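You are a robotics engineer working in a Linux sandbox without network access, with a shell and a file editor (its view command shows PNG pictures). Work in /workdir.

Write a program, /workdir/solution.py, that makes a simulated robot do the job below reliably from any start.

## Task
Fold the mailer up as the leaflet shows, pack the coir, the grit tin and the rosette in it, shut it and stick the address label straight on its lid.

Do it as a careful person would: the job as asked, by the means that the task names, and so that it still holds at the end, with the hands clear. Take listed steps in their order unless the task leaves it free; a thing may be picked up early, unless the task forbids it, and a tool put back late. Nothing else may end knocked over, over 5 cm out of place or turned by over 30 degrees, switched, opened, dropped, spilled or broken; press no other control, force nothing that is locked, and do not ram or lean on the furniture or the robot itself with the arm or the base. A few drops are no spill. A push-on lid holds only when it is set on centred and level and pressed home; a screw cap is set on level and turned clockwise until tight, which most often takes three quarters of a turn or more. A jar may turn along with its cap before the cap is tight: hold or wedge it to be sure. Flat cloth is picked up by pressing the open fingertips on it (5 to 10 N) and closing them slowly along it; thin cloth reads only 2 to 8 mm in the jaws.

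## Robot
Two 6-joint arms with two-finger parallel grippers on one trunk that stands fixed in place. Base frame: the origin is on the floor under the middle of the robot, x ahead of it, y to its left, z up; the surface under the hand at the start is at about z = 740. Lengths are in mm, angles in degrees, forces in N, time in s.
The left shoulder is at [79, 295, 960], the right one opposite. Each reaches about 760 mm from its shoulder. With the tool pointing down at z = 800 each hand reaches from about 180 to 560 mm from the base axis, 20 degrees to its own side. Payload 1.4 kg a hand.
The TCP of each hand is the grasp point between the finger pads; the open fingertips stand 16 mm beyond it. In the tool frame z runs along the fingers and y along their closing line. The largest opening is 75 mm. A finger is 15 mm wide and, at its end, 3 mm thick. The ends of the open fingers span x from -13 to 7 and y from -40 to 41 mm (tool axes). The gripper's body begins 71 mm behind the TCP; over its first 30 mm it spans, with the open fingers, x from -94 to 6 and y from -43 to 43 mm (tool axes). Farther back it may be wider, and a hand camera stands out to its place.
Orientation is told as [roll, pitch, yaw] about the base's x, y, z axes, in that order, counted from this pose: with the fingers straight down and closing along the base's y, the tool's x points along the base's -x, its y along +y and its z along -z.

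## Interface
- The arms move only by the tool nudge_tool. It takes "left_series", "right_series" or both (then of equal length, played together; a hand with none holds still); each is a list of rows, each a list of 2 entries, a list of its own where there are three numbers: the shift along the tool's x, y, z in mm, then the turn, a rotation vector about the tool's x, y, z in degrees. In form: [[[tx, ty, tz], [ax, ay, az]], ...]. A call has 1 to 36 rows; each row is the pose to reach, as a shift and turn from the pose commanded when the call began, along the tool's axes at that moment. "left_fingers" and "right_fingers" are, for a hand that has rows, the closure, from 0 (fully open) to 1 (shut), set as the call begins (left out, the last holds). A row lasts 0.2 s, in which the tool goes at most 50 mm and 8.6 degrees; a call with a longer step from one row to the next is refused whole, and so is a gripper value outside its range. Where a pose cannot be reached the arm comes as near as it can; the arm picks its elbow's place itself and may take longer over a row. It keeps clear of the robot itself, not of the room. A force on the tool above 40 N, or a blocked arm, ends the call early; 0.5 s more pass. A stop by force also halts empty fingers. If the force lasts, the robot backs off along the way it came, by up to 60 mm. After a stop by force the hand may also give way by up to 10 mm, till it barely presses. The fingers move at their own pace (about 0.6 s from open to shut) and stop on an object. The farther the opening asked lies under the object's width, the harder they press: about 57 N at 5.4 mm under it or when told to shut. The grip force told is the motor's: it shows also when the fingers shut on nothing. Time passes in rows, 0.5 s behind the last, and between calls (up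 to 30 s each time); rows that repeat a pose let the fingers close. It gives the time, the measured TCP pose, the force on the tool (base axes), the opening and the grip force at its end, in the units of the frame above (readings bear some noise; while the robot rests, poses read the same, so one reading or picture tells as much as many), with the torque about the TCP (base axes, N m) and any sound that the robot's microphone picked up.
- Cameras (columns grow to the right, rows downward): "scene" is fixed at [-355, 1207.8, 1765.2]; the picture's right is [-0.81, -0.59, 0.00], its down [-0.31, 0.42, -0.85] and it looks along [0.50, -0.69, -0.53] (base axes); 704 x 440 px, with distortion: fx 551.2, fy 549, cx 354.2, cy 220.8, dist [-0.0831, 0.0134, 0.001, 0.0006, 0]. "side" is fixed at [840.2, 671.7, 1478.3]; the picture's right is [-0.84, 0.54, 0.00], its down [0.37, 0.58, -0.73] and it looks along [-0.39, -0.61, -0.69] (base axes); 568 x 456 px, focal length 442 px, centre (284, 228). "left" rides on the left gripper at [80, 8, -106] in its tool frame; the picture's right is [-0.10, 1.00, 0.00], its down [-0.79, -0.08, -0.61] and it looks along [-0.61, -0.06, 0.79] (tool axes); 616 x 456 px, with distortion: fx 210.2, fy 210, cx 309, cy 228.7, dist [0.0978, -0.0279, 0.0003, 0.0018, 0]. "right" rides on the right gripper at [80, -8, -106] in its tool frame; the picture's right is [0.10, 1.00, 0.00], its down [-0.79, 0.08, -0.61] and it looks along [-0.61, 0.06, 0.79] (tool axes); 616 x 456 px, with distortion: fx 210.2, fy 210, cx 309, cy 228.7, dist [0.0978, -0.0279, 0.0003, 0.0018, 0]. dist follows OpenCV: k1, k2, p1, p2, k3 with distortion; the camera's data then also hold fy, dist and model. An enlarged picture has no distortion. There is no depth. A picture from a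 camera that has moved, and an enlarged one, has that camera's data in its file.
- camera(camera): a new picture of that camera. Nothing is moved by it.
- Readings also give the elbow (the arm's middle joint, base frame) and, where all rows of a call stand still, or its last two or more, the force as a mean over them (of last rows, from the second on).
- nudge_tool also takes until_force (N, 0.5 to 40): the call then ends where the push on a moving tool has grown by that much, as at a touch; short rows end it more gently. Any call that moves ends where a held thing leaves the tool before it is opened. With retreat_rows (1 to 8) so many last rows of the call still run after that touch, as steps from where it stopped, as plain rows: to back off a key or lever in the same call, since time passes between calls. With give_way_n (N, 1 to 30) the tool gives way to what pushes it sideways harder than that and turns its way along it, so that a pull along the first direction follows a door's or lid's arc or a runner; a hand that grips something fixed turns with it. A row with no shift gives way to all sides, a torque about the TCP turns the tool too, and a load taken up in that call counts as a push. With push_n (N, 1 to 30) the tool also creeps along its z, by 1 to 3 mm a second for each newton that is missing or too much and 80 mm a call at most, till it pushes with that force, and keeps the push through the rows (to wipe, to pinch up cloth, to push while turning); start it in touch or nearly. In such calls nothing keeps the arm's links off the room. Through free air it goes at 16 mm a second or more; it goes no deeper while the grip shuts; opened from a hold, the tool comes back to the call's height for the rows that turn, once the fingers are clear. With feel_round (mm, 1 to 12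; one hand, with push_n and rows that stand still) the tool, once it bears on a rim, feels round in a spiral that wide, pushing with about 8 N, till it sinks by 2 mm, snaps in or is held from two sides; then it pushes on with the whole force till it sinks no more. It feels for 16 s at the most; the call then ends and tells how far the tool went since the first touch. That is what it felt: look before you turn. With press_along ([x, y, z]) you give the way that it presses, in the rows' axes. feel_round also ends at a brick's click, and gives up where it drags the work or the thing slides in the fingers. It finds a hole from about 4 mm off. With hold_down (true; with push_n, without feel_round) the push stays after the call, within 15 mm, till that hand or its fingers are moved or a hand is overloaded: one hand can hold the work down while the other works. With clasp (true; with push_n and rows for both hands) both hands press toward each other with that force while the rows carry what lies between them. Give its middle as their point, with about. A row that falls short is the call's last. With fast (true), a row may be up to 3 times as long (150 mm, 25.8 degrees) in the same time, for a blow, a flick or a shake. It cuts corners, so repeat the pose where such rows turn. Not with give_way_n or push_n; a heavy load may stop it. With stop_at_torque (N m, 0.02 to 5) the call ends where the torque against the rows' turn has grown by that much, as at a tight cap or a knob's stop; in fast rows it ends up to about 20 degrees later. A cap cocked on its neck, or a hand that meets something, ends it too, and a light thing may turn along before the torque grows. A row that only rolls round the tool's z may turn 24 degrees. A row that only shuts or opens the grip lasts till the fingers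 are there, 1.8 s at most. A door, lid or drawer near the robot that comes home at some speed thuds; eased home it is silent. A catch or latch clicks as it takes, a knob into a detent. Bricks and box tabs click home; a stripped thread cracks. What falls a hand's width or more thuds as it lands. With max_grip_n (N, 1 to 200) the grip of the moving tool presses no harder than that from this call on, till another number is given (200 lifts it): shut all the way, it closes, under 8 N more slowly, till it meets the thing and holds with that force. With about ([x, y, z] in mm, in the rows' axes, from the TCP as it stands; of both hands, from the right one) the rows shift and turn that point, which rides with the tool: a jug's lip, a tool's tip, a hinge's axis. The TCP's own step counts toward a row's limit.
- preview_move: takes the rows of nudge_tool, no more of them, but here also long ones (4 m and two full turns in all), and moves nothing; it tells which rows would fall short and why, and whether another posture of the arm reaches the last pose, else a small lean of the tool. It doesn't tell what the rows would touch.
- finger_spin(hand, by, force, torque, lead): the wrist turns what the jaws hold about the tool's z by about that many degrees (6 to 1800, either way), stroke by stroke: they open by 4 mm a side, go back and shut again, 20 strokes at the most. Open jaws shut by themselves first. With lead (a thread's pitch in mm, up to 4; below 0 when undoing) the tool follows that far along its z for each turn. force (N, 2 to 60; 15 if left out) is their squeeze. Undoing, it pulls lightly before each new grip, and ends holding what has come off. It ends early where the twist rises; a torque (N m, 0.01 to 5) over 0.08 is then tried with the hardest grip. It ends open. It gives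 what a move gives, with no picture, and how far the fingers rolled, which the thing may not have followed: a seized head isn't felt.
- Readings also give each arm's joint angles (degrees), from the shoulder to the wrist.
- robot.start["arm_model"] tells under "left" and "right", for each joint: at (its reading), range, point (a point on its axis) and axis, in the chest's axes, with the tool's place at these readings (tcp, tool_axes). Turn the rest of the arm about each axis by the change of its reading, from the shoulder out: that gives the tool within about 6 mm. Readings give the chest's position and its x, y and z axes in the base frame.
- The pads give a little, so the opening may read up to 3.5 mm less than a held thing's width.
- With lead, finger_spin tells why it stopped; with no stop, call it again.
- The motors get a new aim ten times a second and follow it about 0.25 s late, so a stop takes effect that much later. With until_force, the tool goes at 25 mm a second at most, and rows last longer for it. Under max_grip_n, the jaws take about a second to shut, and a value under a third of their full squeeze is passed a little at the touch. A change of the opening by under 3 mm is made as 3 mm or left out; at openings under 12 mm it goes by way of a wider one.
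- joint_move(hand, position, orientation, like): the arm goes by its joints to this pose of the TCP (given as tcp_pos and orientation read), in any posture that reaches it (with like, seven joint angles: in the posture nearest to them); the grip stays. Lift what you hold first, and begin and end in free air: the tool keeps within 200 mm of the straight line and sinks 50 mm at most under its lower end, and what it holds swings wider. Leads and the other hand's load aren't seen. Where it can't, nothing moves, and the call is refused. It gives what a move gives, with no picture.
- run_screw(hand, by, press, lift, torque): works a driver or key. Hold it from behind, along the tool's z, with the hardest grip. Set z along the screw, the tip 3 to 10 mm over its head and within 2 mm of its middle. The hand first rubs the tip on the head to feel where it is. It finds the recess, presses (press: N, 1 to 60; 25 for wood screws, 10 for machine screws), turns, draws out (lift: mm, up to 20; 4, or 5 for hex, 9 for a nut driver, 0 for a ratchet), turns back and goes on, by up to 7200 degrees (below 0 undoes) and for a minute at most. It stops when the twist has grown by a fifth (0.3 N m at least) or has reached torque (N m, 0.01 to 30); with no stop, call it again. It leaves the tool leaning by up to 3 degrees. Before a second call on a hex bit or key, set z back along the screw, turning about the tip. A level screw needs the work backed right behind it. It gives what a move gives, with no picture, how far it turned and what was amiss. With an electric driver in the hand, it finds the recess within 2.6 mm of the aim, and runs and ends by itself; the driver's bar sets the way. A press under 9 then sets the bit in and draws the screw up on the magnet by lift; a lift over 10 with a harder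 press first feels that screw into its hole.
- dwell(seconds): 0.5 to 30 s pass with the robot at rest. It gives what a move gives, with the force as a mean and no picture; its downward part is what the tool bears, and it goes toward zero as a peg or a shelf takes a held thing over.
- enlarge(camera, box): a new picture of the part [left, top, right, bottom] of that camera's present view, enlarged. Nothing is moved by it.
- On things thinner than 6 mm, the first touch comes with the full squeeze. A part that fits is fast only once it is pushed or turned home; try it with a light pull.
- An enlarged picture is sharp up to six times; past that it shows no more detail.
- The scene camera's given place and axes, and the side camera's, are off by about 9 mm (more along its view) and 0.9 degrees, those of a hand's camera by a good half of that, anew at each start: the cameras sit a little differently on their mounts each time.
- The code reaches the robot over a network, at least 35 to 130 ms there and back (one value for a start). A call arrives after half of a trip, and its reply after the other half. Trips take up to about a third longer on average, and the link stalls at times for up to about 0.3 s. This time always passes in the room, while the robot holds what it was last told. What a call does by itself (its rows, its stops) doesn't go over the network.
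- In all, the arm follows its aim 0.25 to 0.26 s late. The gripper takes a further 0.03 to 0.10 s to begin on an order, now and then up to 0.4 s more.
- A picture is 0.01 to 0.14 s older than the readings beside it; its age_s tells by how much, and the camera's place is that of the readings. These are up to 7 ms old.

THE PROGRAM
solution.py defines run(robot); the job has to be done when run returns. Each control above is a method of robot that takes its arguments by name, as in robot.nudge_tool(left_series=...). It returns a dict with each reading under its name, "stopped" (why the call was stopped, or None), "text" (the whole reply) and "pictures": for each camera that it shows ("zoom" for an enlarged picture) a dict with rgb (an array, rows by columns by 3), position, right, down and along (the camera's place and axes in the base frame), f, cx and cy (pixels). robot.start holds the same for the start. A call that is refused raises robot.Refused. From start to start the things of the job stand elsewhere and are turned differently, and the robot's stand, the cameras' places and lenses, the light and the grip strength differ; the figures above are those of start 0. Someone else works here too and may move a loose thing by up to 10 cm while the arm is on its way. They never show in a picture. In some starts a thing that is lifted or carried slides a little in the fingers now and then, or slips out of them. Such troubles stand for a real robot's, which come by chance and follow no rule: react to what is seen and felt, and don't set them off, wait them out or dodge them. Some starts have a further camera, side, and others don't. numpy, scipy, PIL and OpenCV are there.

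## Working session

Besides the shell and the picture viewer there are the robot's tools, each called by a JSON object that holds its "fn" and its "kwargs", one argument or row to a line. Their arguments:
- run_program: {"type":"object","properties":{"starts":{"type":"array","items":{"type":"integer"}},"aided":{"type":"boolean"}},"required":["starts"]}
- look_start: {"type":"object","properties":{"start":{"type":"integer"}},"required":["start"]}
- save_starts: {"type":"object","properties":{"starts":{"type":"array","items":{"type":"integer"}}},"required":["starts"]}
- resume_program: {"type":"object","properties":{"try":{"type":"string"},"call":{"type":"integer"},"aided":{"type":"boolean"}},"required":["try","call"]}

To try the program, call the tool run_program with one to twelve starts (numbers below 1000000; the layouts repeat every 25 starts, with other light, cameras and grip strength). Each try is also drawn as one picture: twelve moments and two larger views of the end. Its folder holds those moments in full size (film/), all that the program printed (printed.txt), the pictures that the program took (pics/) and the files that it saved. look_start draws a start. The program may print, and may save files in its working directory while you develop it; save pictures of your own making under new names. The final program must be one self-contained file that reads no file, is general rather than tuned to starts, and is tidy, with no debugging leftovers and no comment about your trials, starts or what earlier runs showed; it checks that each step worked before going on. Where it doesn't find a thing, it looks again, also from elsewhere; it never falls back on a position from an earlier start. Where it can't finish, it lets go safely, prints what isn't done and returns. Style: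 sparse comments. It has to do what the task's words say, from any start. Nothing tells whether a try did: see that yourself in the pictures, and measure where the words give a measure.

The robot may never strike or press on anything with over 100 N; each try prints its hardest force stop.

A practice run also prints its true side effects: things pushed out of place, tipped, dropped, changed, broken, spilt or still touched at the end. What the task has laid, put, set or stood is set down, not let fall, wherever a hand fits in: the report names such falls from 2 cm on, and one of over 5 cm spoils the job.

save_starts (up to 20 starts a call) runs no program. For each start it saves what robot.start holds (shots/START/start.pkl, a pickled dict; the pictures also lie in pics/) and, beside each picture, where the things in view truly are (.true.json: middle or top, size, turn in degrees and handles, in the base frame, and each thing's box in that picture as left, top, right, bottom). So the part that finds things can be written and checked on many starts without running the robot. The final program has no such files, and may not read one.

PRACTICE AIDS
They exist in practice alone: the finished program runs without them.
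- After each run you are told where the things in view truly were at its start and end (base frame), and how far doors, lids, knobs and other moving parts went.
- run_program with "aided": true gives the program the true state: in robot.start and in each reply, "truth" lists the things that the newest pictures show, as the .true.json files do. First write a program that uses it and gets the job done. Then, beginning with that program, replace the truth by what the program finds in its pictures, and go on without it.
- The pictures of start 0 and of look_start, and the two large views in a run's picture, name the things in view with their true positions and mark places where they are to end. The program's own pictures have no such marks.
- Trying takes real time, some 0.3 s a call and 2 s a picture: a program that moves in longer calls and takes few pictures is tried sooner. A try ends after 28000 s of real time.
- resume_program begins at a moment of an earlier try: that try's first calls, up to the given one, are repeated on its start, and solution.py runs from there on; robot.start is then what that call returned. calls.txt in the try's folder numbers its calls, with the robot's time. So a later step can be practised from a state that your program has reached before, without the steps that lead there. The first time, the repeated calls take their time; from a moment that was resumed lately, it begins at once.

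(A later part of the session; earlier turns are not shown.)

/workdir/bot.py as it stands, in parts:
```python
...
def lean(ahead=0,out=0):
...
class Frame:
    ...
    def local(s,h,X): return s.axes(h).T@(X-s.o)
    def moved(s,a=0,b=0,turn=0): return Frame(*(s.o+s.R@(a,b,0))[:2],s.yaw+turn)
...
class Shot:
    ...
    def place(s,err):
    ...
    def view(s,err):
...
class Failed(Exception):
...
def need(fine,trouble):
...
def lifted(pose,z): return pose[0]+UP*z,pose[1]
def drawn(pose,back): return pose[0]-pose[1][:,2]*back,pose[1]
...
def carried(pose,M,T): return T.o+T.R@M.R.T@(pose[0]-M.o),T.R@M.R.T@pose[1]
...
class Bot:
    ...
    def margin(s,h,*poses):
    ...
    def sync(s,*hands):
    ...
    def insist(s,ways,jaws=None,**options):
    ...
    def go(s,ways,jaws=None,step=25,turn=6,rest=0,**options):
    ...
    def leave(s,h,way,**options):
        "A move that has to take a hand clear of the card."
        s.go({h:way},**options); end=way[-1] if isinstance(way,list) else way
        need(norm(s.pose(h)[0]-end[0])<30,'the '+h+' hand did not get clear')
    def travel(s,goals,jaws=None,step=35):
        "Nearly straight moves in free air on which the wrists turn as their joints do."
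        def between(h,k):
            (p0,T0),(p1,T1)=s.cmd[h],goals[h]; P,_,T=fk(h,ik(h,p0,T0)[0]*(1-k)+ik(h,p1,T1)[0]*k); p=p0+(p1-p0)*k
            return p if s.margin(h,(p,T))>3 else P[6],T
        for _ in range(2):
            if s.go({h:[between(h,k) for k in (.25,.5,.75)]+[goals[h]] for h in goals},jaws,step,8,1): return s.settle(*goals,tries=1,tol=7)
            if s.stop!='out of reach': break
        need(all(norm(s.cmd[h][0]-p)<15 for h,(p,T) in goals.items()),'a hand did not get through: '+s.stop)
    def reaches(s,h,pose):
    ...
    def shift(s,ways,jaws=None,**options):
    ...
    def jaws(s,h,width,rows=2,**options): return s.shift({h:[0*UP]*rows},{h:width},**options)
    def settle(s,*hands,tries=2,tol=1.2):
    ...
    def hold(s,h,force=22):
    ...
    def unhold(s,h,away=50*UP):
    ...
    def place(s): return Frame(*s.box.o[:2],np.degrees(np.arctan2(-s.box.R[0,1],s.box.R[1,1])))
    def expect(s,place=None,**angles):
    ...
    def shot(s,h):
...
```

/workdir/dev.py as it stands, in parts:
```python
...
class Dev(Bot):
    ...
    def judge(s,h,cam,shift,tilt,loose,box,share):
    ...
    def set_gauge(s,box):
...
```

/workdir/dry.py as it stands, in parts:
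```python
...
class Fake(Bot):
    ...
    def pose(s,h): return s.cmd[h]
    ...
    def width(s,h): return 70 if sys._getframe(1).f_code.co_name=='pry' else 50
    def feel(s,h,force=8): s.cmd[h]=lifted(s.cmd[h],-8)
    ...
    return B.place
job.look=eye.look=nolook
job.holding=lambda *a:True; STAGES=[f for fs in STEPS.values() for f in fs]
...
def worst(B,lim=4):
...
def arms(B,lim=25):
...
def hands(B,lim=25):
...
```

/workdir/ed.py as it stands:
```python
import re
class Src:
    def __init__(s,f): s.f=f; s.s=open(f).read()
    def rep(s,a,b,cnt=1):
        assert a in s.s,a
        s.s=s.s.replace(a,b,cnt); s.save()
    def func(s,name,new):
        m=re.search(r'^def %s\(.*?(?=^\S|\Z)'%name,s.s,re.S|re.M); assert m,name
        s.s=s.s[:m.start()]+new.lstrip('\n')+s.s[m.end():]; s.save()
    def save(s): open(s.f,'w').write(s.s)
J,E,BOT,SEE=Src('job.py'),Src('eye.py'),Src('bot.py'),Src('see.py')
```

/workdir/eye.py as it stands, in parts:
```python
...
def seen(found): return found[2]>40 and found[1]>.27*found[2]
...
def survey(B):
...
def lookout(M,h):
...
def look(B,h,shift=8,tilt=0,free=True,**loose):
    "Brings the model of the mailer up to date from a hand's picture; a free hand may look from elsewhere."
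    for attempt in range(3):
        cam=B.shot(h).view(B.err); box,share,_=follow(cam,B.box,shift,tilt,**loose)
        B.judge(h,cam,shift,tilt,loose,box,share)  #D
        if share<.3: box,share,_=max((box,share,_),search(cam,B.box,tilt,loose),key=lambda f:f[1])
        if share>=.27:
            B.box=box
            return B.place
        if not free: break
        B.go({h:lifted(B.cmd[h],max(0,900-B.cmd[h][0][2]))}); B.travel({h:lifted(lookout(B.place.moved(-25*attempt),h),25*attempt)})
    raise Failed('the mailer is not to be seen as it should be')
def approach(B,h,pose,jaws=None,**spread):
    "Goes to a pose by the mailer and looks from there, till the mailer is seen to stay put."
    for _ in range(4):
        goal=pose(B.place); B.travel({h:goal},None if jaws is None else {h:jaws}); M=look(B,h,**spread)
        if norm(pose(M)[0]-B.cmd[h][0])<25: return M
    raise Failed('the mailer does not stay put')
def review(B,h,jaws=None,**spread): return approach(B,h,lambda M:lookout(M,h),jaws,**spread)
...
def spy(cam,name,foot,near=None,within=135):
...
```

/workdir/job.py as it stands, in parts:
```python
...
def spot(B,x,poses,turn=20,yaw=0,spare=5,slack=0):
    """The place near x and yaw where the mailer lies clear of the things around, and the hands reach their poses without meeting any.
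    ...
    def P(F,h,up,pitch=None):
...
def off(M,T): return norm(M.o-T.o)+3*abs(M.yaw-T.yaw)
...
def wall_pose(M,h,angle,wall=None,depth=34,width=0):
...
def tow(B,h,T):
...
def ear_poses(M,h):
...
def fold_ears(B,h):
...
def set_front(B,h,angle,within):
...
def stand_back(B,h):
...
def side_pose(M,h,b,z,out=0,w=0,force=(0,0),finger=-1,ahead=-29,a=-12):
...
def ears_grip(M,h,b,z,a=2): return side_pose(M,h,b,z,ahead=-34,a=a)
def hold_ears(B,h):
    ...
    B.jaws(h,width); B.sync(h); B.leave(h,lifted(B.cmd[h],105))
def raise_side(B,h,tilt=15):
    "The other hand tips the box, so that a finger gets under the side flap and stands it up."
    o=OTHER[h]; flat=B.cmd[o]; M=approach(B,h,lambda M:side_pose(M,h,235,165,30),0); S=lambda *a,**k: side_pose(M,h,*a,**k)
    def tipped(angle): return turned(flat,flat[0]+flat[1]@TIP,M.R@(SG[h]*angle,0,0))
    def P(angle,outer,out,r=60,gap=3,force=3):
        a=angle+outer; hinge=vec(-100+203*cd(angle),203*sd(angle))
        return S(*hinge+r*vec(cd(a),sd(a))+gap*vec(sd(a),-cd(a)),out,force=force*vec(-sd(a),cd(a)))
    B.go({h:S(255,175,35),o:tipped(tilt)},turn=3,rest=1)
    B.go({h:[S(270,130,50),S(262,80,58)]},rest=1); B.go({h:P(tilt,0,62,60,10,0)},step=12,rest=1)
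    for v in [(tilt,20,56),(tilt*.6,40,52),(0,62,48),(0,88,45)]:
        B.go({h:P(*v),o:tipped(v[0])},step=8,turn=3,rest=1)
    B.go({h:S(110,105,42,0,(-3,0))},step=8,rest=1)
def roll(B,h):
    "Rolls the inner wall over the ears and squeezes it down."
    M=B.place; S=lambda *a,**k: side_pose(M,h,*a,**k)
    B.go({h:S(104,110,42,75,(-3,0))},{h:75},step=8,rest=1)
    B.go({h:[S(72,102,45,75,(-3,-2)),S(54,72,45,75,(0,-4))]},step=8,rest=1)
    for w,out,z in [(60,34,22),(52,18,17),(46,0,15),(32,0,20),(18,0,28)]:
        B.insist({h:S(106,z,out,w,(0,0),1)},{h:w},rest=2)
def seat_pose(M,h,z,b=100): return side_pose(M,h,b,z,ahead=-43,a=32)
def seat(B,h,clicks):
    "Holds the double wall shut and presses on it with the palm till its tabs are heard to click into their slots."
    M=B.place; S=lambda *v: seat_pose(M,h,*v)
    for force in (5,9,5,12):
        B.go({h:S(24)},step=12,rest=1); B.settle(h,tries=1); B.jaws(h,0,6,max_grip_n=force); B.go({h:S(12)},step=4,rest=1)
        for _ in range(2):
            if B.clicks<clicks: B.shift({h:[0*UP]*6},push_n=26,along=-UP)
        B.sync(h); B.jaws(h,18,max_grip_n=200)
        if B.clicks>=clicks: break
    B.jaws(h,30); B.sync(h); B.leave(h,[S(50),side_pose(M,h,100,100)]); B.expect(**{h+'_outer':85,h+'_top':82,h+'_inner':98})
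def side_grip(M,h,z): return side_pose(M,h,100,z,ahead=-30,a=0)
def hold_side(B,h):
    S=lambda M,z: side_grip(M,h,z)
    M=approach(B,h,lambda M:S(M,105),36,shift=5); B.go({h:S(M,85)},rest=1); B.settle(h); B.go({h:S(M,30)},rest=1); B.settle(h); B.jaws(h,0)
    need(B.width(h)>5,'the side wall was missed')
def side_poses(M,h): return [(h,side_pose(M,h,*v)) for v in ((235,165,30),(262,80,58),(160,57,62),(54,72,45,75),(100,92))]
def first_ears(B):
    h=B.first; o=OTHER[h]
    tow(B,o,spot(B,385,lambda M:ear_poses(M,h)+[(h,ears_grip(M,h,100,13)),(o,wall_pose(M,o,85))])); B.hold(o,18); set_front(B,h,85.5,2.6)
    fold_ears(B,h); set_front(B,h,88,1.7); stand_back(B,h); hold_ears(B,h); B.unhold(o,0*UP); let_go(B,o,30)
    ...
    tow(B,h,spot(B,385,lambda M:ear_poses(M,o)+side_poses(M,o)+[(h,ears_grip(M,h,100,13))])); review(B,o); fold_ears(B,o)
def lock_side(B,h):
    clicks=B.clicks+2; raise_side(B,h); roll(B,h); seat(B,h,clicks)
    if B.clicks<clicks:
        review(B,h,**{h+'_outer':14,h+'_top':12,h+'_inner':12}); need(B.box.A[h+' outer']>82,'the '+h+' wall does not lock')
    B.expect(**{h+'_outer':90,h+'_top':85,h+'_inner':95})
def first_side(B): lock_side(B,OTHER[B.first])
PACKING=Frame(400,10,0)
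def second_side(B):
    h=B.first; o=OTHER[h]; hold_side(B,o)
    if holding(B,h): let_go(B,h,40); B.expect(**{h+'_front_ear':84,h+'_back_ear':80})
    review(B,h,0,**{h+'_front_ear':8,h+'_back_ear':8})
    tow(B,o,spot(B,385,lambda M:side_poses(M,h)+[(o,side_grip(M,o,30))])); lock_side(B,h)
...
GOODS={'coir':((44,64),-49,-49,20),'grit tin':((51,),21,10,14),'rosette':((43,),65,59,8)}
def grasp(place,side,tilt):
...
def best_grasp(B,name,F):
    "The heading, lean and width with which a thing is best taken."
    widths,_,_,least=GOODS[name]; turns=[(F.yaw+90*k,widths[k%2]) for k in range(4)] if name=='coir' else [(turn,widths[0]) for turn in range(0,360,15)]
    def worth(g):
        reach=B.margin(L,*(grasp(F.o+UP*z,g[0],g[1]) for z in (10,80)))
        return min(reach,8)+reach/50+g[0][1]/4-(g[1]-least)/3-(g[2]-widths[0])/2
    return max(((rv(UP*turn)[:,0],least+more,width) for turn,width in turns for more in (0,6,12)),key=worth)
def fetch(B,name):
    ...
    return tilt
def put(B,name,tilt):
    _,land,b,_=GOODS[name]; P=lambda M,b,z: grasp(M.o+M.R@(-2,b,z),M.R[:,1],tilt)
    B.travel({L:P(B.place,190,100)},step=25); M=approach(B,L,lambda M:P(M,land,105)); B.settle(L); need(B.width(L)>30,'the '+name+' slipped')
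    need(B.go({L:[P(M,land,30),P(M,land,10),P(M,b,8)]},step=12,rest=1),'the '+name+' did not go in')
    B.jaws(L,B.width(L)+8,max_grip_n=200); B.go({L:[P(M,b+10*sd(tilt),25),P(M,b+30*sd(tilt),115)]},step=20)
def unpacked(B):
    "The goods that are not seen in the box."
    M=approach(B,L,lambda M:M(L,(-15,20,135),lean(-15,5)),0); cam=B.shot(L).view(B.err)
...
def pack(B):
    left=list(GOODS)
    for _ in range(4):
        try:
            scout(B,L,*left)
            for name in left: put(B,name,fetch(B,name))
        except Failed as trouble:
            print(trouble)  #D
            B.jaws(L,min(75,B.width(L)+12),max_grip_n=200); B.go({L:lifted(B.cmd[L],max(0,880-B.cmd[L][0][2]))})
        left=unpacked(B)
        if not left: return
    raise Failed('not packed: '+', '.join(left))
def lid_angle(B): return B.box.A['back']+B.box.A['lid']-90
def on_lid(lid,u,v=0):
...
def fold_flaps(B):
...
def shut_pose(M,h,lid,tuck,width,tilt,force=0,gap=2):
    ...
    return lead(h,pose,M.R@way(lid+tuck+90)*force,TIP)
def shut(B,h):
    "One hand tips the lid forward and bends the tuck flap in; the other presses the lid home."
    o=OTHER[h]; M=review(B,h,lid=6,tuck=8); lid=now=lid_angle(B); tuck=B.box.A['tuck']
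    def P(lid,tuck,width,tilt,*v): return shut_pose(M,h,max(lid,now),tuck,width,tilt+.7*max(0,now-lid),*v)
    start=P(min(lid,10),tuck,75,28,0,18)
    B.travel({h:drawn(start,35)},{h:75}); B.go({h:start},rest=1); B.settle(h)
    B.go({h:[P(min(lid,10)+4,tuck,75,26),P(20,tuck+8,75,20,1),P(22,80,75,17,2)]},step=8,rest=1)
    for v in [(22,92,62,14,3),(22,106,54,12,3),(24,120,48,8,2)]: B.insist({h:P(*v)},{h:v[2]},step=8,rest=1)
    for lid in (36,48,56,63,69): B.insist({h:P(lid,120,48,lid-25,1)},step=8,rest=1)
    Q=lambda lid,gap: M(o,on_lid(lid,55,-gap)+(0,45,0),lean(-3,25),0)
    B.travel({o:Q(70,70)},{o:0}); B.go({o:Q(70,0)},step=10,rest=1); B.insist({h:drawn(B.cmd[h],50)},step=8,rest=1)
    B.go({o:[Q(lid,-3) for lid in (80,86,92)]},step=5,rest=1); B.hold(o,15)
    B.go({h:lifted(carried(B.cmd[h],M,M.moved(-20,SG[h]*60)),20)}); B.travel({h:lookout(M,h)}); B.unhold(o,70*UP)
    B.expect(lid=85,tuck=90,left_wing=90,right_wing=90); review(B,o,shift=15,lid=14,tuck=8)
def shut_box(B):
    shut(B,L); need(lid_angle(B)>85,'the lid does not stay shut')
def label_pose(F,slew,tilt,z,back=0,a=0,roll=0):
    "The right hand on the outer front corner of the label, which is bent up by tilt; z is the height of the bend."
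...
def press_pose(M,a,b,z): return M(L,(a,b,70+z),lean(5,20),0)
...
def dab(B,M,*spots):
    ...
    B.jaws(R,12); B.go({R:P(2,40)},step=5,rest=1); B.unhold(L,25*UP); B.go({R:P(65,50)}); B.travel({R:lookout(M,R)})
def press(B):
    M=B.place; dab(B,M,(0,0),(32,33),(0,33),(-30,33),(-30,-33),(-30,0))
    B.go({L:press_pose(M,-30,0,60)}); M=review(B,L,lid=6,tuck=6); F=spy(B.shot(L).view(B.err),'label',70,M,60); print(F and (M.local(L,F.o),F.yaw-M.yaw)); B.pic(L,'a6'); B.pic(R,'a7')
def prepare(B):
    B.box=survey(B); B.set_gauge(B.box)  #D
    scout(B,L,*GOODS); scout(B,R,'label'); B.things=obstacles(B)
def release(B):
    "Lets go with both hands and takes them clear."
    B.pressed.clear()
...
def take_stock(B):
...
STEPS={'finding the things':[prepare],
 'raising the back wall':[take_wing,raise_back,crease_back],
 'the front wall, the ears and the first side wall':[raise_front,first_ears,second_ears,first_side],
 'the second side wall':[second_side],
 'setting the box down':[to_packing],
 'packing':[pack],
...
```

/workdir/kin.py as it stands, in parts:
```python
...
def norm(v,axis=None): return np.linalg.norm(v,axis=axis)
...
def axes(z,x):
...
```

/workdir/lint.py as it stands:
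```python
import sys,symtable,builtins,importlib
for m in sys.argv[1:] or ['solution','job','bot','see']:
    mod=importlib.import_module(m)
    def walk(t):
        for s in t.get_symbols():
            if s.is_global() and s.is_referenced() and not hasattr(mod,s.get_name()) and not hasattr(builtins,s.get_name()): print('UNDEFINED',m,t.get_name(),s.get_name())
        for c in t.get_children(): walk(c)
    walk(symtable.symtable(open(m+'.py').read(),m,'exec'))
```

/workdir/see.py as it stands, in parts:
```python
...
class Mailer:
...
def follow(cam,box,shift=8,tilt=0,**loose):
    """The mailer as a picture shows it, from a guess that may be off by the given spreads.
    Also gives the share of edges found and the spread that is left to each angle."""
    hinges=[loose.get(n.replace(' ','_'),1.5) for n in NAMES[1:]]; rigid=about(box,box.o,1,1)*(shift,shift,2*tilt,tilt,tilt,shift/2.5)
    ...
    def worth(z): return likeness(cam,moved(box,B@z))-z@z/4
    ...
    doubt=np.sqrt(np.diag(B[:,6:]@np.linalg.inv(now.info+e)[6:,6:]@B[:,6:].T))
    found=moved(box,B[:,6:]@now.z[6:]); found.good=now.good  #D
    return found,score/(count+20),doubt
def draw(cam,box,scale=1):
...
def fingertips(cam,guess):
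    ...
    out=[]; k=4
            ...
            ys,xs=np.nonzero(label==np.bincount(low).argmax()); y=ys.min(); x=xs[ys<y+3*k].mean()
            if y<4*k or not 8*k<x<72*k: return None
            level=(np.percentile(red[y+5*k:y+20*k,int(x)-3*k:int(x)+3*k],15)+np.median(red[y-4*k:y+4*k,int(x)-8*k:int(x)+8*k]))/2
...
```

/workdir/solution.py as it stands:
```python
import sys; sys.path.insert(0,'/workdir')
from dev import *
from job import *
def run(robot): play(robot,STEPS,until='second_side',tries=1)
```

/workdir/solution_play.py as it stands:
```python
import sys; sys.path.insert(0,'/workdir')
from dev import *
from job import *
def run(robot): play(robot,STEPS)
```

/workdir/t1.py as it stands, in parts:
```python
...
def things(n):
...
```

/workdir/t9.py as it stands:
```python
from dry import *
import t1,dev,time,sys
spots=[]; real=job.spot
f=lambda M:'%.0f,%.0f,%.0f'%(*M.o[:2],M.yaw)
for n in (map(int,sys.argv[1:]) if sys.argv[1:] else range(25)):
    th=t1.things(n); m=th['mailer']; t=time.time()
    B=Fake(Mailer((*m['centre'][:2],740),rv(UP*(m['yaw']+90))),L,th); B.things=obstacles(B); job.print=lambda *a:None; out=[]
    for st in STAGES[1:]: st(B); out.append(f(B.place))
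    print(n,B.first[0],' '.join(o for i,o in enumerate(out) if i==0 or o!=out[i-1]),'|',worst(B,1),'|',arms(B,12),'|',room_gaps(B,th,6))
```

```bash
cd /workdir; cp job.py keep/job_175.py; cat > /tmp/e2.py <<'EOF'
from ed import *
SEE.rep("if y<4*k or not 8*k<x<72*k: return None","if not (4*k<=y<54*k and 8*k<x<72*k): return None")
BOT.rep("if s.stop!='out of reach': break\n        need(all","if s.stop!='out of reach' and 'left the tool' not in s.stop: break\n        need(all")
BOT.rep("need(norm(s.pose(h)[0]-end[0])<30","need(norm(s.pose(h)[0]-end[0])<40")
E.rep('''    for attempt in range(3):
        cam=B.shot(h).view(B.err); box,share''','''    if not tilt: B.expect(B.place)
    for attempt in range(3):
        cam=B.shot(h).view(B.err); box,share''')
E.rep('''def approach(''','''def glance(B,h,shift,**loose):
    "A look from a hand that is at work, which leaves the model as it is if little is seen."
    cam=B.shot(h).view(B.err); box,share,_=follow(cam,B.box,shift,**loose)
    B.judge(h,cam,shift,0,loose,box,share)  #D
    if share>=.27: B.box=box
    return B.place
def approach(''')
J.func('let_go','''
def let_go(B,h,width,out=0):
    B.jaws(h,width); B.sync(h); p,T=B.cmd[h]; B.leave(h,(p+B.place.axes(h)@(0,out,105),T))
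''')
J.rep("def raise_side(B,h,tilt=15):","def raise_side(B,h,tilt=19):")
J.rep("side_pose(M,h,235,165,30),0); S=","side_pose(M,h,235,165,30),0,tilt=2); S=")
J.rep("B.go({h:S(255,175,35),o:tipped(tilt)},turn=3,rest=1)\n    B.go({h:[S(270,130,50),S(262,80,58)]},rest=1)","B.go({h:S(262,180,35),o:tipped(tilt)},turn=3,rest=1)\n    B.go({h:[S(270,135,50),S(260,82,58)]},rest=1)")
J.func('roll','''
def roll(B,h):
    "Rolls the inner wall over the ears and squeezes it down."
    S=lambda *a: side_pose(B.place,h,*a)
    if B.box.A[h+' outer']<25:
        raise_side(B,h); B.go({h:S(104,110,42,75,(-3,0))},{h:75},step=8,rest=1); B.go({h:S(72,102,45,75,(-3,-2))},step=8)
    else:
        approach(B,h,lambda M:side_pose(M,h,190,110,45,75,finger=1),75,tilt=2); B.go({h:[S(175,34,45,75,(0,0),1),S(107,34,45,75,(-2,0),1)]},step=10)
    B.go({h:S(54,72,45,75,(0,-4))},step=8,rest=1)
    for w,out,z in [(60,34,22),(52,18,17),(46,0,15),(32,0,20),(18,0,28)]:
        B.insist({h:S(106,z,out,w,(0,0),1)},{h:w},rest=2)
''')
J.func('seat','''
def seat(B,h,clicks):
    "Holds the double wall shut and presses on it with the palm till its tabs are heard to click into their slots."
    M=B.place; S=lambda z: seat_pose(M,h,z)
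    for force in (5,9,5,12):
        B.go({h:S(25)},step=12,rest=1); B.settle(h); B.jaws(h,0,6,max_grip_n=force); width=B.width(h)
        if 6<width<18:
            B.go({h:S(13)},step=4,rest=1)
            for _ in range(2):
                if B.clicks<clicks: B.shift({h:[0*UP]*6},push_n=26,along=-UP)
        B.jaws(h,max(18,width+6),max_grip_n=200); B.sync(h)
        if B.clicks>=clicks or not 6<width<18: break
    B.jaws(h,max(30,width+12)); B.leave(h,[S(50),side_pose(M,h,100,100)])
    return width
''')
J.func('lock_side','''
def lock_side(B,h):
    if B.box.A[h+' top']>84: return
    clicks=B.clicks+2
    for _ in range(3):
        roll(B,h); width=seat(B,h,clicks)
        if B.clicks>=clicks: return B.expect(B.place,**{h+'_outer':90,h+'_top':88,h+'_inner':92})
        outer,top,inner=(60,40,66) if width>6 else (0,5,20)
        B.expect(**{h+'_outer':outer,h+'_top':top,h+'_inner':inner}); review(B,h,tilt=2,**{h+'_outer':16,h+'_top':6,h+'_inner':12})
    raise Failed('the '+h+' wall does not lock')
''')
J.rep("    if B.box.A[h+' top']>84: return\n    clicks","    clicks")
J.rep("(54,72,45,75),(100,92))]","(54,72,45,75),(100,92))]+[(h,seat_pose(M,h,14))]")
J.func('first_ears','''
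def anchor(B,h,T):
    "Tows the box to T and presses it on the table there."
    for _ in range(3):
        if h in B.pressed: B.unhold(h,0*UP); B.feel(h,4)
        tow(B,h,T); B.hold(h,18)
        if off(review(B,OTHER[h],shift=12,front=4,back=4,lid=4),T)<22: return
def first_ears(B):
    h=B.first; o=OTHER[h]; grips=lambda M:[ears_grip(M,h,*v) for v in ((100,13),(106,40),(106,90,-8))]
    T=spot(B,385,lambda M:ear_poses(M,h)+[(h,pose) for pose in grips(M.moved(-12))]+[(o,wall_pose(M,o,85))])
    anchor(B,o,T); set_front(B,h,85.5,2.6); fold_ears(B,h)
    if B.margin(h,*grips(B.place))<2: anchor(B,o,T)
    set_front(B,h,88,1.7); stand_back(B,h); hold_ears(B,h); B.unhold(o,0*UP); let_go(B,o,30,35)
''')
J.func('shut','''
def shut(B,h):
    "One hand tips the lid forward and pinches the tuck flap in; the other presses the lid home."
    o=OTHER[h]; M=review(B,h,lid=6,tuck=8); lid=lid_angle(B); tuck=B.box.A['tuck']; P=lambda *v: shut_pose(M,h,*v)
    need(lid<35,'the lid is stuck half shut'); start=P(lid,tuck,75,28,0,18)
    B.travel({h:drawn(start,35)},{h:75}); B.go({h:start},rest=1); B.settle(h)
    B.go({h:[P(lid+4,tuck,75,26),P(max(20,lid+6),tuck+8,75,20,1),P(max(22,lid+6),80,75,17,2)]},step=8,rest=1)
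    for v in [(14,92,64,12,2),(8,106,54,7,2),(8,120,43,3,1.5),(14,132,37,0,1),(22,140,34,0)]: B.insist({h:P(*v)},{h:v[2]},step=8,rest=1)
    B.expect(lid=112-B.box.A['back'],tuck=135); M=glance(B,h,10,lid=6,tuck=12)
    for lid in (34,46,56,64,72): B.insist({h:P(lid,140,34,lid-22)},step=8,rest=1)
    B.expect(lid=160-B.box.A['back']); M=glance(B,h,10,lid=6,tuck=12)
    Q=lambda lid,gap: M(o,on_lid(lid,55,-gap)+(0,45,0),lean(-3,25),0)
    B.travel({o:Q(72,70)},{o:0}); B.go({o:Q(72,2)},step=10,rest=1); B.insist({h:drawn(B.cmd[h],55)},step=8,rest=1)
    B.go({o:[Q(lid,-3) for lid in (80,86,92)]},step=5,rest=1); B.hold(o,15)
    B.go({h:lifted(carried(B.cmd[h],M,M.moved(-20,SG[h]*60)),20)}); B.travel({h:lookout(M,h)}); B.unhold(o,70*UP)
    B.expect(lid=85,tuck=90,left_wing=90,right_wing=90); review(B,o,shift=15,lid=14,tuck=8)
''')
EOF
python3 /tmp/e2.py; python3 lint.py job eye; sed -i 's/^job.look=eye.look=nolook/job.look=eye.look=job.glance=nolook/; s/else 50$/else 9 if sys._getframe(1).f_code.co_name=="seat" else 50/' dry.py; time python3 t9.py 13 0 24 2>&1 | cut -c1-900
```

```text
13 l 310,60,-0 405,40,4 392,24,20 385,30,4 370,110,-0 385,0,-0 400,10,-0 410,0,28 | shut:425LT -13 |  | 
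0 l 310,20,20 405,50,4 392,45,24 370,-10,-0 370,140,-0 385,0,-0 400,10,-0 425,0,24 | shut:425LT -13 |  | pinch_wing:74L[-5 goods/root+] pinch_wing:76L[1 goods/body]
24 l 295,0,20 405,0,4 392,-16,16 385,-70,4 385,0,-4 385,0,-0 400,10,-0 410,0,28 | drag:40LT -3 drag:42LT -3 raise_back:114RT -3 fetch:328L -16far fetch:330L -15far fetch:332L -12far fetch:333L -16far put:337L -9far shut:425LT -13 |  | 
real	0m30.656s
user	0m30.802s
sys	0m0.048s
```

```bash
cd /workdir; sed -n 425p job.py; cat > t21.py <<'EOF'
from dry import *
for x in (380,400,415,430,445):
    B=Fake(Mailer((x,10,740),np.eye(3),{'back':90,'front':90,'lid':-3,'tuck':47,'left wing':88,'right wing':88}),L); B.cmd={h:lookout(B.place,h) for h in SG}
    shut(B,L); print(x,worst(B,9),'|',arms(B,30),'|',hands(B,25))
for x in (400,415,430):
    B=Fake(Mailer((x,10,740),np.eye(3),{'back':90,'front':90,'lid':-15,'tuck':0,'left wing':0,'right wing':0}),L); B.cmd={h:lookout(B.place,h) for h in SG}
    fold_flaps(B); print(x,worst(B,9),'|',arms(B,30))
EOF
python3 t21.py; grep -n "" job.py | sed -n 412,428p | cut -c1-60
```

```text
    B.go({h:lifted(carried(B.cmd[h],M,M.moved(-20,SG[h]*60)),20)}); B.travel({h:lookout(M,h)}); B.unhold(o,70*UP)
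380 shut:423LT -16 shut:425LT -33 |  | shut:423[21 root+/body]
400 shut:425LT -13 |  | shut:423[21 root+/body] shut:424[24 tip+/body]
415 shut:418L 8far |  | shut:423[21 root+/body] shut:424[24 tip+/body]
430 shut:416L 5far shut:418L 3J4 |  | shut:423[21 root+/body] shut:424[24 tip+/body]
445 shut:416L 1far shut:417L 5far shut:418L -6J4 |  | shut:423[21 root+/body] shut:424[24 tip+/body]
400 squeeze_wing:380L 6J4 | 
415 turn_wing:370L 8J4 squeeze_wing:380L 3J4 squeeze_wing:382L 8J4 fold_tuck:405R 6J4 | 
430 turn_wing:370L 5J4 squeeze_wing:380L 0J4 squeeze_wing:382L 5J4 fold_tuck:405R -2J4 | 
412:def shut(B,h):
413:    "One hand tips the lid forward and pinches the tuck 
414:    o=OTHER[h]; M=review(B,h,lid=6,tuck=8); lid=lid_angl
415:    need(lid<35,'the lid is stuck half shut'); start=P(l
416:    B.travel({h:drawn(start,35)},{h:75}); B.go({h:start}
417:    B.go({h:[P(lid+4,tuck,75,26),P(max(20,lid+6),tuck+8,
418:    for v in [(14,92,64,12,2),(8,106,54,7,2),(8,120,43,3
419:    B.expect(lid=112-B.box.A['back'],tuck=135); M=glance
420:    for lid in (34,46,56,64,72): B.insist({h:P(lid,140,3
421:    B.expect(lid=160-B.box.A['back']); M=glance(B,h,10,l
422:    Q=lambda lid,gap: M(o,on_lid(lid,55,-gap)+(0,45,0),l
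423:    B.travel({o:Q(72,70)},{o:0}); B.go({o:Q(72,2)},step=
424:    B.go({o:[Q(lid,-3) for lid in (80,86,92)]},step=5,re
425:    B.go({h:lifted(carried(B.cmd[h],M,M.moved(-20,SG[h]*
426:    B.expect(lid=85,tuck=90,left_wing=90,right_wing=90);
427:def shut_box(B):
428:    shut(B,L); need(lid_angle(B)>85,'the lid does not st
```

```bash
cd /workdir; cat > /tmp/e3.py <<'EOF'
from ed import *
J.rep("M.moved(-20,SG[h]*60)),20)})","M.moved(0,SG[h]*60)),25)})")
J.rep("for lid in (34,46,56,64,72): B.insist({h:P(lid,140,34,lid-22)},step=8,rest=1)","for lid,tilt in ((34,12),(46,24),(56,33),(64,40),(72,47)): B.insist({h:P(lid,140,34,tilt)},step=8,rest=1)")
J.rep("PACKING=Frame(400,10,0)","PACKING=Frame(404,10,0)")
EOF
python3 /tmp/e3.py; cat > t22.py <<'EOF'
from dry import *
for n in range(25):
    th=t1.things(n); B=Fake(Mailer((400,10,740),np.eye(3)),L,th); out=[]
    for name in GOODS:
        F=B.seen[name]; g=best_grasp(B,name,F); out.append('%s %d,%d m%.0f t%d w%d'%(name[:4],*F.o[:2],B.margin(L,*(grasp(F.o+UP*z,g[0],g[1]) for z in (10,80))),g[1],g[2]))
    print(n,'yaw %.0f'%B.seen['coir'].yaw,' | '.join(out),'label',B.seen['label'].o[:2],'%.0f'%B.seen['label'].yaw)
th=t1.things(24); B=Fake(Mailer((400,10,740),np.eye(3)),L,th); F=B.seen['coir']
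for k in range(4): print(k,[round(B.margin(L,*(grasp(F.o+UP*z,rv(UP*(F.yaw+90*k))[:,0],t) for z in (10,80)))) for t in (20,32,38,44,50)])
EOF
python3 t22.py
```

```text
0 yaw 160 coir 541,293 m40 t20 w44 | grit 570,373 m8 t14 w51 | rose 600,451 m3 t20 w43 label [ 496. -267.] -18
1 yaw 78 coir 345,336 m42 t20 w44 | grit 428,317 m52 t14 w51 | rose 509,298 m30 t8 w43 label [ 383. -396.] 31
2 yaw 38 coir 327,424 m22 t20 w44 | grit 380,358 m51 t14 w51 | rose 431,291 m42 t8 w43 label [ 353. -352.] -6
3 yaw -99 coir 546,377 m21 t20 w44 | grit 462,390 m45 t14 w51 | rose 380,404 m43 t8 w43 label [ 417. -331.] 20
4 yaw 78 coir 260,475 m24 t20 w44 | grit 343,457 m38 t14 w51 | rose 424,438 m37 t8 w43 label [ 394. -254.] 29
5 yaw -179 coir 320,235 m10 t20 w44 | grit 318,320 m37 t14 w51 | rose 318,403 m41 t8 w43 label [ 375. -444.] -29
6 yaw -29 coir 531,401 m36 t20 w44 | grit 490,326 m44 t14 w51 | rose 449,254 m40 t8 w43 label [ 437. -374.] -22
7 yaw -81 coir 435,462 m39 t20 w44 | grit 351,448 m42 t14 w51 | rose 268,436 m14 t8 w43 label [ 455. -295.] -18
8 yaw -100 coir 586,349 m7 t32 w44 | grit 502,363 m41 t14 w51 | rose 420,379 m41 t8 w43 label [ 476. -360.] -5
9 yaw 115 coir 228,423 m6 t32 w44 | grit 305,459 m25 t14 w51 | rose 381,493 m40 t8 w43 label [ 387. -243.] 14
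10 yaw -105 coir 519,324 m33 t20 w44 | grit 437,347 m50 t14 w51 | rose 357,370 m46 t8 w43 label [ 379. -363.] 8
11 yaw -90 coir 444,429 m41 t20 w44 | grit 359,429 m46 t14 w51 | rose 275,430 m19 t8 w43 label [ 365. -290.] 11
12 yaw -93 coir 550,373 m17 t20 w44 | grit 465,378 m45 t14 w51 | rose 382,385 m44 t8 w43 label [ 439. -302.] 23
13 yaw 103 coir 368,440 m13 t20 w44 | grit 451,459 m45 t14 w51 | rose 533,477 m10 t8 w43 label [ 503. -289.] 11
14 yaw 97 coir 369,458 m46 t20 w44 | grit 453,468 m44 t14 w51 | rose 536,477 m9 t8 w43 label [ 467. -310.] 10
15 yaw -83 coir 482,425 m15 t20 w44 | grit 398,415 m50 t14 w51 | rose 315,407 m39 t8 w43 label [ 375. -320.] -10
16 yaw 115 coir 275,333 m18 t20 w44 | grit 351,370 m45 t14 w51 | rose 427,404 m39 t8 w43 label [ 423. -392.] 21
17 yaw 103 coir 224,290 m5 t20 w44 | grit 307,309 m34 t14 w51 | rose 388,325 m46 t8 w43 label [ 401. -362.] -29
18 yaw 97 coir 231,365 m8 t20 w44 | grit 315,376 m36 t14 w51 | rose 398,384 m43 t8 w43 label [ 375. -330.] 26
19 yaw 98 coir 369,307 m32 t20 w44 | grit 453,318 m49 t14 w51 | rose 536,328 m21 t8 w43 label [ 445. -405.] -36
20 yaw -12 coir 516,445 m40 t20 w44 | grit 498,362 m42 t14 w51 | rose 479,280 m36 t8 w43 label [ 507. -331.] -28
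21 yaw -41 coir 463,429 m45 t20 w44 | grit 407,365 m52 t14 w51 | rose 351,303 m46 t8 w43 label [ 378. -398.] -3
22 yaw -89 coir 506,367 m18 t20 w44 | grit 421,365 m51 t14 w51 | rose 337,365 m45 t8 w43 label [ 390. -333.] -22
23 yaw 58 coir 313,474 m30 t20 w44 | grit 385,429 m50 t14 w51 | rose 455,385 m36 t8 w43 label [ 451. -321.] -10
24 yaw -103 coir 708,210 m-16 t32 w64 | grit 625,229 m9 t26 w51 | rose 544,249 m18 t8 w43 label [ 450. -422.] 6
0 [-63, -63, -63, -64, -65]
1 [-86, -110, -122, -133, -143]
2 [-67, -72, -74, -78, -81]
3 [-43, -16, -3, 10, 22]
```

```bash
cd /workdir; for s in 1 3; do tail -7 runs/174_start$s/log.txt | cut -c1-200; grep "^slip" runs/174_start$s/log.txt; done; grep -h "^(array\|^None" runs/17[0-4]*/log.txt | head
```

```text
526 dab:449 feel L -33 1 71 F 0 1 16 w0 x=412 lab -1 0 70 r-1 t2 [808.0, 812.0]
527 dab:449 shif L -31 -2 91 F 0 0 -3 w0
528 press:466 go L -29 -4 131 F 1 0 -2 w0
529 approach:65 trav L -48 216 173 F 4 -1 1 w0
530 press:466 LOOK L q0.55 err -1 -1 r-0.3 t0 lid=90/91? tuck=86/88? Rtop=84/73
(array([-2. ,  3.4,  0. ]), np.float64(0.4834227469802528))
== end /533 t=950
slip costs [np.float64(39.42814091668936), np.float64(1.212799252197854), np.float64(0.8414822915799038)]
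slip [-0.9 -1.2 -0.1]
595 dab:449 feel L -34 2 72 F -1 3 15 w0
596 dab:449 shif L -34 -1 93 F 0 0 -4 w0
597 press:466 go L -30 -1 130 F -1 -1 -2 w0
598 approach:65 trav L -31 221 173 F 3 -1 0 w0
599 press:466 LOOK L q0.49 err -1 2 r0.2 t0 lid=85/91? tuck=90/88?
(array([-0.7,  4.2,  0. ]), np.float64(0.9295994818855284))
== end /602 t=1009
slip costs [np.float64(1.8932277338144838), np.float64(1.0620506993627834)]
slip [-0.7  3.3  0.4]
(array([-2. ,  3.4,  0. ]), np.float64(0.4834227469802528))
(array([-0.7,  4.2,  0. ]), np.float64(0.9295994818855284))
```

```bash
cd /workdir; cat > /tmp/e4.py <<'EOF'
from ed import *
J.rep("for more in (0,6,12)),key=worth)","for more in range(0,25,6)),key=worth)")
J.func('put','''
def put(B,name,tilt):
    _,land,b,least=GOODS[name]; askew=max(0,tilt-least-6); tilt-=askew; P=lambda M,b,z: grasp(M.o+M.R@(-2,b,z+20*sd(askew)),M.R[:,1],tilt)
    B.travel({L:P(B.place,190,100)},step=25); M=approach(B,L,lambda M:P(M,land,105)); B.settle(L); need(B.width(L)>30,'the '+name+' slipped')
    need(B.go({L:[P(M,land,30),P(M,land,10),P(M,b,8)]},step=12,rest=1),'the '+name+' did not go in')
    B.jaws(L,min(75,B.width(L)+8),max_grip_n=200); B.go({L:[P(M,b+10*sd(tilt),25),P(M,b+30*sd(tilt),115)]},step=20)
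''')
J.rep("""            for name in left: put(B,name,fetch(B,name))""","""            # A hand that has to lean far needs the board cleared first.
            for name in sorted(left,key=lambda name:best_grasp(B,name,B.seen[name])[1]>33): put(B,name,fetch(B,name))""")
J.func('press','''
def press(B):
    B.travel({L:press_pose(B.place,0,0,50)},{L:0}); M=B.place; dab(B,M,(0,0),(32,33),(0,33),(-30,33),(-30,-33),(-30,0))
    B.go({L:press_pose(M,-30,0,60)}); M=review(B,L,lid=3); need(lid_angle(B)>82,'the lid has come open')
    F=spy(B.shot(L).view(B.err),'label',70,M,60)
    print('label',F and (M.local(L,F.o),F.yaw-M.yaw))  #D
    need(F and abs((F.yaw-M.yaw+90)%180-90)<8,'the label is not seen straight on the lid')
''')
J.rep("B.box=survey(B); B.set_gauge(B.box)  #D","B.box=survey(B)\n    B.set_gauge(B.box)  #D")
J.rep("    shut(B,L); need(lid_angle(B)>85,'the lid does not stay shut')","    if lid_angle(B)<82: shut(B,L)\n    need(lid_angle(B)>82,'the lid does not stay shut'); B.expect(lid=180-B.box.A['back'],tuck=88)")
J.s+='''def run(robot):
    B=Bot(robot); todo=list(STEPS); failures=0
    while todo and failures<3:
        try:
            if failures and B.first: take_stock(B)
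            for stage in STEPS[todo[0]]: stage(B)
            todo.pop(0); failures=0
        except Exception as trouble:
            print(todo[0]+':',trouble); failures+=1; release(B)
    if todo: print('not done:','; '.join(todo))
'''
J.save()
EOF
python3 /tmp/e4.py; tail -22 job.py; python3 -c "import black" ; python3 -c "import autopep8"; python3 -c "import yapf"; python3 --version; python3 t9.py 24 9 8 | cut -c1-700
```

```text
    A=B.box.A; B.expect(B.place); loose=dict(back=15,lid=12,left_wing=15,right_wing=15,tuck=12)
    if A['front']>15 and max(A['left inner'],A['right inner'])<80: A['front']=45; loose.update(front=20,left_front_ear=15,right_front_ear=15)
    for h in (OTHER[B.first],B.first): review(B,h,0,shift=18,**loose)
STEPS={'finding the things':[prepare],
 'raising the back wall':[take_wing,raise_back,crease_back],
 'the front wall, the ears and the first side wall':[raise_front,first_ears,second_ears,first_side],
 'the second side wall':[second_side],
 'setting the box down':[to_packing],
 'packing':[pack],
 'shutting the box':[fold_flaps,shut_box],
 'sticking the label on':[turn_box,peel,stick],
 'pressing the label down':[press]}
def run(robot):
    B=Bot(robot); todo=list(STEPS); failures=0
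    while todo and failures<3:
        try:
            if failures and B.first: take_stock(B)
            for stage in STEPS[todo[0]]: stage(B)
            todo.pop(0); failures=0
        except Exception as trouble:
            print(todo[0]+':',trouble); failures+=1; release(B)
    if todo: print('not done:','; '.join(todo))
Python 3.13.15
24 l 295,0,20 405,0,4 392,-16,16 385,-70,4 385,0,-4 385,0,-0 404,10,-0 410,0,28 | drag:40LT -3 drag:42LT -3 raise_back:114RT -3 |  | 
9 l 310,90,4 390,90,8 391,107,32 385,100,8 400,140,-4 385,0,-0 404,10,-0 425,40,8 | raise_back:120LT -1 crease_back:129R -4far crease_back:131R -3far crease_back:133R -3far |  | fold_ear:199R[1 feeder/motor]
8 l 295,40,-0 405,0,4 392,-16,16 385,0,4 385,50,-4 385,0,-0 404,10,-0 410,0,24 |  |  | Traceback (most recent call last):
  File "<string>", line 1, in <module>
    import black
ModuleNotFoundError: No module named 'black'
Traceback (most recent call last):
  File "<string>", line 1, in <module>
    import autopep8
ModuleNotFoundError: No module named 'autopep8'
Traceback (most recent call last):
  File "<string>", line 1, in <module>
    import yapf
ModuleNotFoundError: No module named 'yapf'
```

```bash
cd /workdir; cat > build.py <<'EOF'
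"Builds the self-contained program from the modules."
import ast,re,sys,tokenize,io
HEAD='''"""Folds a mailer, packs three goods in it, shuts it and labels it.

The flat blank serves as a calibration target for both arms. From then on, a hinged model of the
mailer is fitted to the hand cameras' pictures, and all moves are planned in the mailer's own axes.
"""
import re

import cv2
import numpy as np
from scipy.ndimage import gaussian_filter1d
from scipy.optimize import least_squares
from scipy.spatial.transform import Rotation
'''
TITLES={'kin':'The arms','see':'Pictures and the model of the mailer','bot':'Moving the hands','eye':'Finding things','job':'The job'}
WIDTH=110
class Self(ast.NodeTransformer):
    def visit_ClassDef(s,node):
        for n in ast.walk(node):
            if isinstance(n,ast.Name) and n.id=='s': n.id='self'
            if isinstance(n,ast.arg) and n.arg=='s': n.arg='self'
        return node
def wrap(line):
    "Breaks a long line after commas, or before keywords, as far outside as can be."
    if len(line)<=WIDTH or line.lstrip().startswith(('#','"""')): return [line]
    indent=len(line)-len(line.lstrip()); toks=[]; stack=[]
    try:
        for t in tokenize.generate_tokens(io.StringIO(line.lstrip()).readline): toks.append(t)
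    except (tokenize.TokenError,IndentationError): pass
    cuts=[]
    for t in toks:
        a,b=t.start[1]+indent,t.end[1]+indent
        if t.type==tokenize.OP and t.string in '([{': stack.append(b); cuts.append((b,tuple(stack),2.6))
        elif t.type==tokenize.OP and t.string in ')]}': stack.pop()
        elif stack and t.string==',' and t.type==tokenize.OP: cuts.append((b+1,tuple(stack),0))
        elif stack and t.type==tokenize.NAME and t.string in ('for','if','else','and','or'): cuts.append((a,tuple(stack),-.3 if t.string=='for' else .3))
        elif stack and t.type==tokenize.OP and t.string in ('+','-','&') and line[b]==' ': cuts.append((a,tuple(stack),.7))
    import functools
    @functools.cache
    def best(pos,pad,opens):
        if len(line)-pos+pad<=WIDTH: return 0,(' '*pad+line[pos:],)
        found=(1000+len(line)-pos+pad,(' '*pad+line[pos:],))
        for at,st,cost in cuts:
            if at<=pos+6 or at-pos+pad>WIDTH+1: continue
            cols=dict(opens); cols.update({o:o-pos+pad for o in st if o>pos})
            if at==st[-1]: cols[at]=(pad if pad else indent)+4
            new=cols[st[-1]]
            if new>WIDTH-25: continue
            c,rest=best(at,new,tuple((o,cols[o]) for o in st)); c+=3+cost+1.1*len(st)+(WIDTH-(at-pos+pad))/90+max(0,new-60)/12
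            if c<found[0]: found=c,((' '*pad+line[pos:at]).rstrip(),)+rest
        return found
    return list(best(0,0,())[1])
out=[HEAD]
for m,title in TITLES.items():
    src=[l for l in open(m+'.py').read().split('\n') if not l.endswith('#D') and not re.match(r'(from|import) ',l)]
    src=[re.sub(r'^(\s*)#(.*)',lambda g:g[1]+'COMMENT(%r)'%g[2],l) for l in src]
    tree=Self().visit(ast.parse('\n'.join(src))); tree.body=[n for n in tree.body if getattr(n,'name','')!='draw']
    text='\n\n# ---- %s ----\n'%title; prev='def'; glue=False
    for n in tree.body:
        kind='def' if isinstance(n,(ast.FunctionDef,ast.ClassDef)) else 'other'; code=ast.unparse(n)
        code=re.sub(r'\n\n+(\s{8,}def )',r'\n\1',code); code=re.sub(r'(?<=:)\n\n(    def )',r'\n\1',code)
        text+=('' if glue else '\n\n' if 'def' in (kind,prev) else '')+code+'\n'; prev=kind; glue=code.startswith('COMMENT')
    out.append(text.replace('----\n\n\n','----\n\n',1))
text=re.sub(r'COMMENT\((.*)\)$',lambda g:'#'+ast.literal_eval(g[1]),''.join(out),flags=re.M)
text='\n'.join(part for line in text.split('\n') for part in wrap(line))
ast.parse(text); open(sys.argv[1] if sys.argv[1:] else 'final.py','w').write(text)
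print(len(text.split('\n')),'lines;',sum(len(l)>WIDTH for l in text.split('\n')),'long')
EOF
python3 build.py; python3 lint.py final; grep -n "print\|judge\|pic(" final.py; awk 'length>110' final.py | head -20; sed -n 560,640p final.py
```

```text
2181 lines; 9 long
UNDEFINED final top a
UNDEFINED final top v
UNDEFINED final top m
UNDEFINED final follow found
488:    """Outlines of the patches that have a thing's colour, judged against the wood's."""
2176:            print(todo[0] + ':', trouble)
2180:        print('not done:', '; '.join(todo))
    """Places (x, y, yaw) at which a thing that stands at height z fits the picture, each with its misfit in mm."""
        """Moves the hands together through their lists of poses, and passes over those that are out of reach."""
    """Brings the model of the mailer up to date from a hand's picture; a free hand may look from elsewhere."""
    """The place near x and yaw where the mailer lies clear of the things around, and the hands reach their poses without meeting any.
    """The hand on its wing. wall and lid are counted from the table, and skew turns the hand in the wing's plane."""
    """Turns the front wall with the other hand, which holds it. Past upright, its ears would jam on the table."""
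    """Holds the double wall shut and presses on it with the palm till its tabs are heard to click into their slots."""
# For each of the goods: its widths, where along the box it lands and where it is slid to, and the hand's lean.
    """The right hand on the outer front corner of the label, which is bent up by tilt; z is the height of the bend."""


def lean(ahead=0, out=0):
    """Direction from fingertip to wrist for a lean away from the robot and outward."""
    return unit([np.tan(np.radians(ahead)), np.tan(np.radians(out)), 1])


def slant(rise, around):
    return vec(cd(rise) * sd(around), cd(rise) * cd(around), sd(rise))


def heading(c):
    """The camera's side of the hand: 0 is outward, -90 is toward the robot."""
    return vec(sd(c), cd(c), 0)


class Frame:
    """A place on the table. Each hand sees it mirrored: a runs away from the robot and b outward."""

    def __init__(self, x, y, yaw):
        self.o = vec(x, y, TABLE)
        self.yaw = yaw
        self.R = rv((0, 0, yaw))

    def axes(self, h):
        return self.R * (1, SG[h], 1)

    def __call__(self, h, tip, up=UP, cam=-90, at=TIP, pad=None):
        A = self.axes(h)
        T = axes(-A @ up, A @ (heading(cam) if np.isscalar(cam) else vec(*cam)))
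        p = self.o + A @ vec(*tip) - T @ at
        if pad is not None:
            p = p - T[:, 1] * np.sign(T[:, 1] @ A @ vec(*pad)) * norm(pad)
        return (p, T)

    def local(self, h, X):
        return self.axes(h).T @ (X - self.o)

    def moved(self, a=0, b=0, turn=0):
        return Frame(*(self.o + self.R @ (a, b, 0))[:2], self.yaw + turn)


def reading(r, h):
    T = Rotation.from_euler('xyz', r[h + '_orientation'], degrees=True).as_matrix() @ DOWN
    return (vec(*r[h + '_tcp_pos']), T, vec(*r[h + '_joint angles'])[JOINTS])


class Shot:
    """A hand's picture, with the camera's place in the tool's axes."""

    def __init__(self, h, picture, r):
        self.h = h
        self.cam = Cam(picture)
        p, T, self.q = reading(r, h)
        self.mount = (T.T @ (self.cam.o - p), T.T @ self.cam.R)

    def place(self, err):
        p, T = true_pose(self.h, self.q, err)
        return (p + T @ (self.mount[0] + err[12:15]), T @ rv(err[15:]) @ self.mount[1])

    def view(self, err):
        self.cam.o, self.cam.R = self.place(err[self.h])
        return self.cam


def calibrate(sights, tips, blank):
    """Both arms' errors and the blank's place, from where each picture shows the blank and the fingertips."""

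    def unpack(z):
        return ({L: z[:18] * SPREAD, R: z[18:36] * SPREAD},
                Mailer(blank.o + (*z[36:38] * 30, 0), rv(UP * z[38] * 5) @ blank.R))

    def misfit(z):
        err, box = unpack(z)
        out = []
        for shot, o, Q in sights:
            o1, Q1 = shot.place(err[shot.h])
            d = np.r_[(box.o + box.R @ (o + 160 * Q[:, 2]) - o1 - 160 * Q1[:, 2]) / 0.9,
                      np.degrees(cv2.Rodrigues(box.R @ Q @ Q1.T)[0][:, 0]) / 0.22]
            out += list(d / np.sqrt(1 + norm(d) / 4))
        for shot, rays, points in tips:
```

```bash
cd /workdir; cat > /tmp/e5.py <<'EOF'
from ed import *
SEE.rep("    found=moved(box,B[:,6:]@now.z[6:]); found.good=now.good  #D","    found=moved(box,B[:,6:]@now.z[6:])\n    found.good=now.good  #D")
EOF
python3 /tmp/e5.py; python3 build.py; python3 lint.py final job eye; cp solution_play.py solution.py; cp job.py keep/job_176.py; rm -rf ck/*
```

```text
2182 lines; 9 long
UNDEFINED final top a
UNDEFINED final top v
UNDEFINED final top m
```

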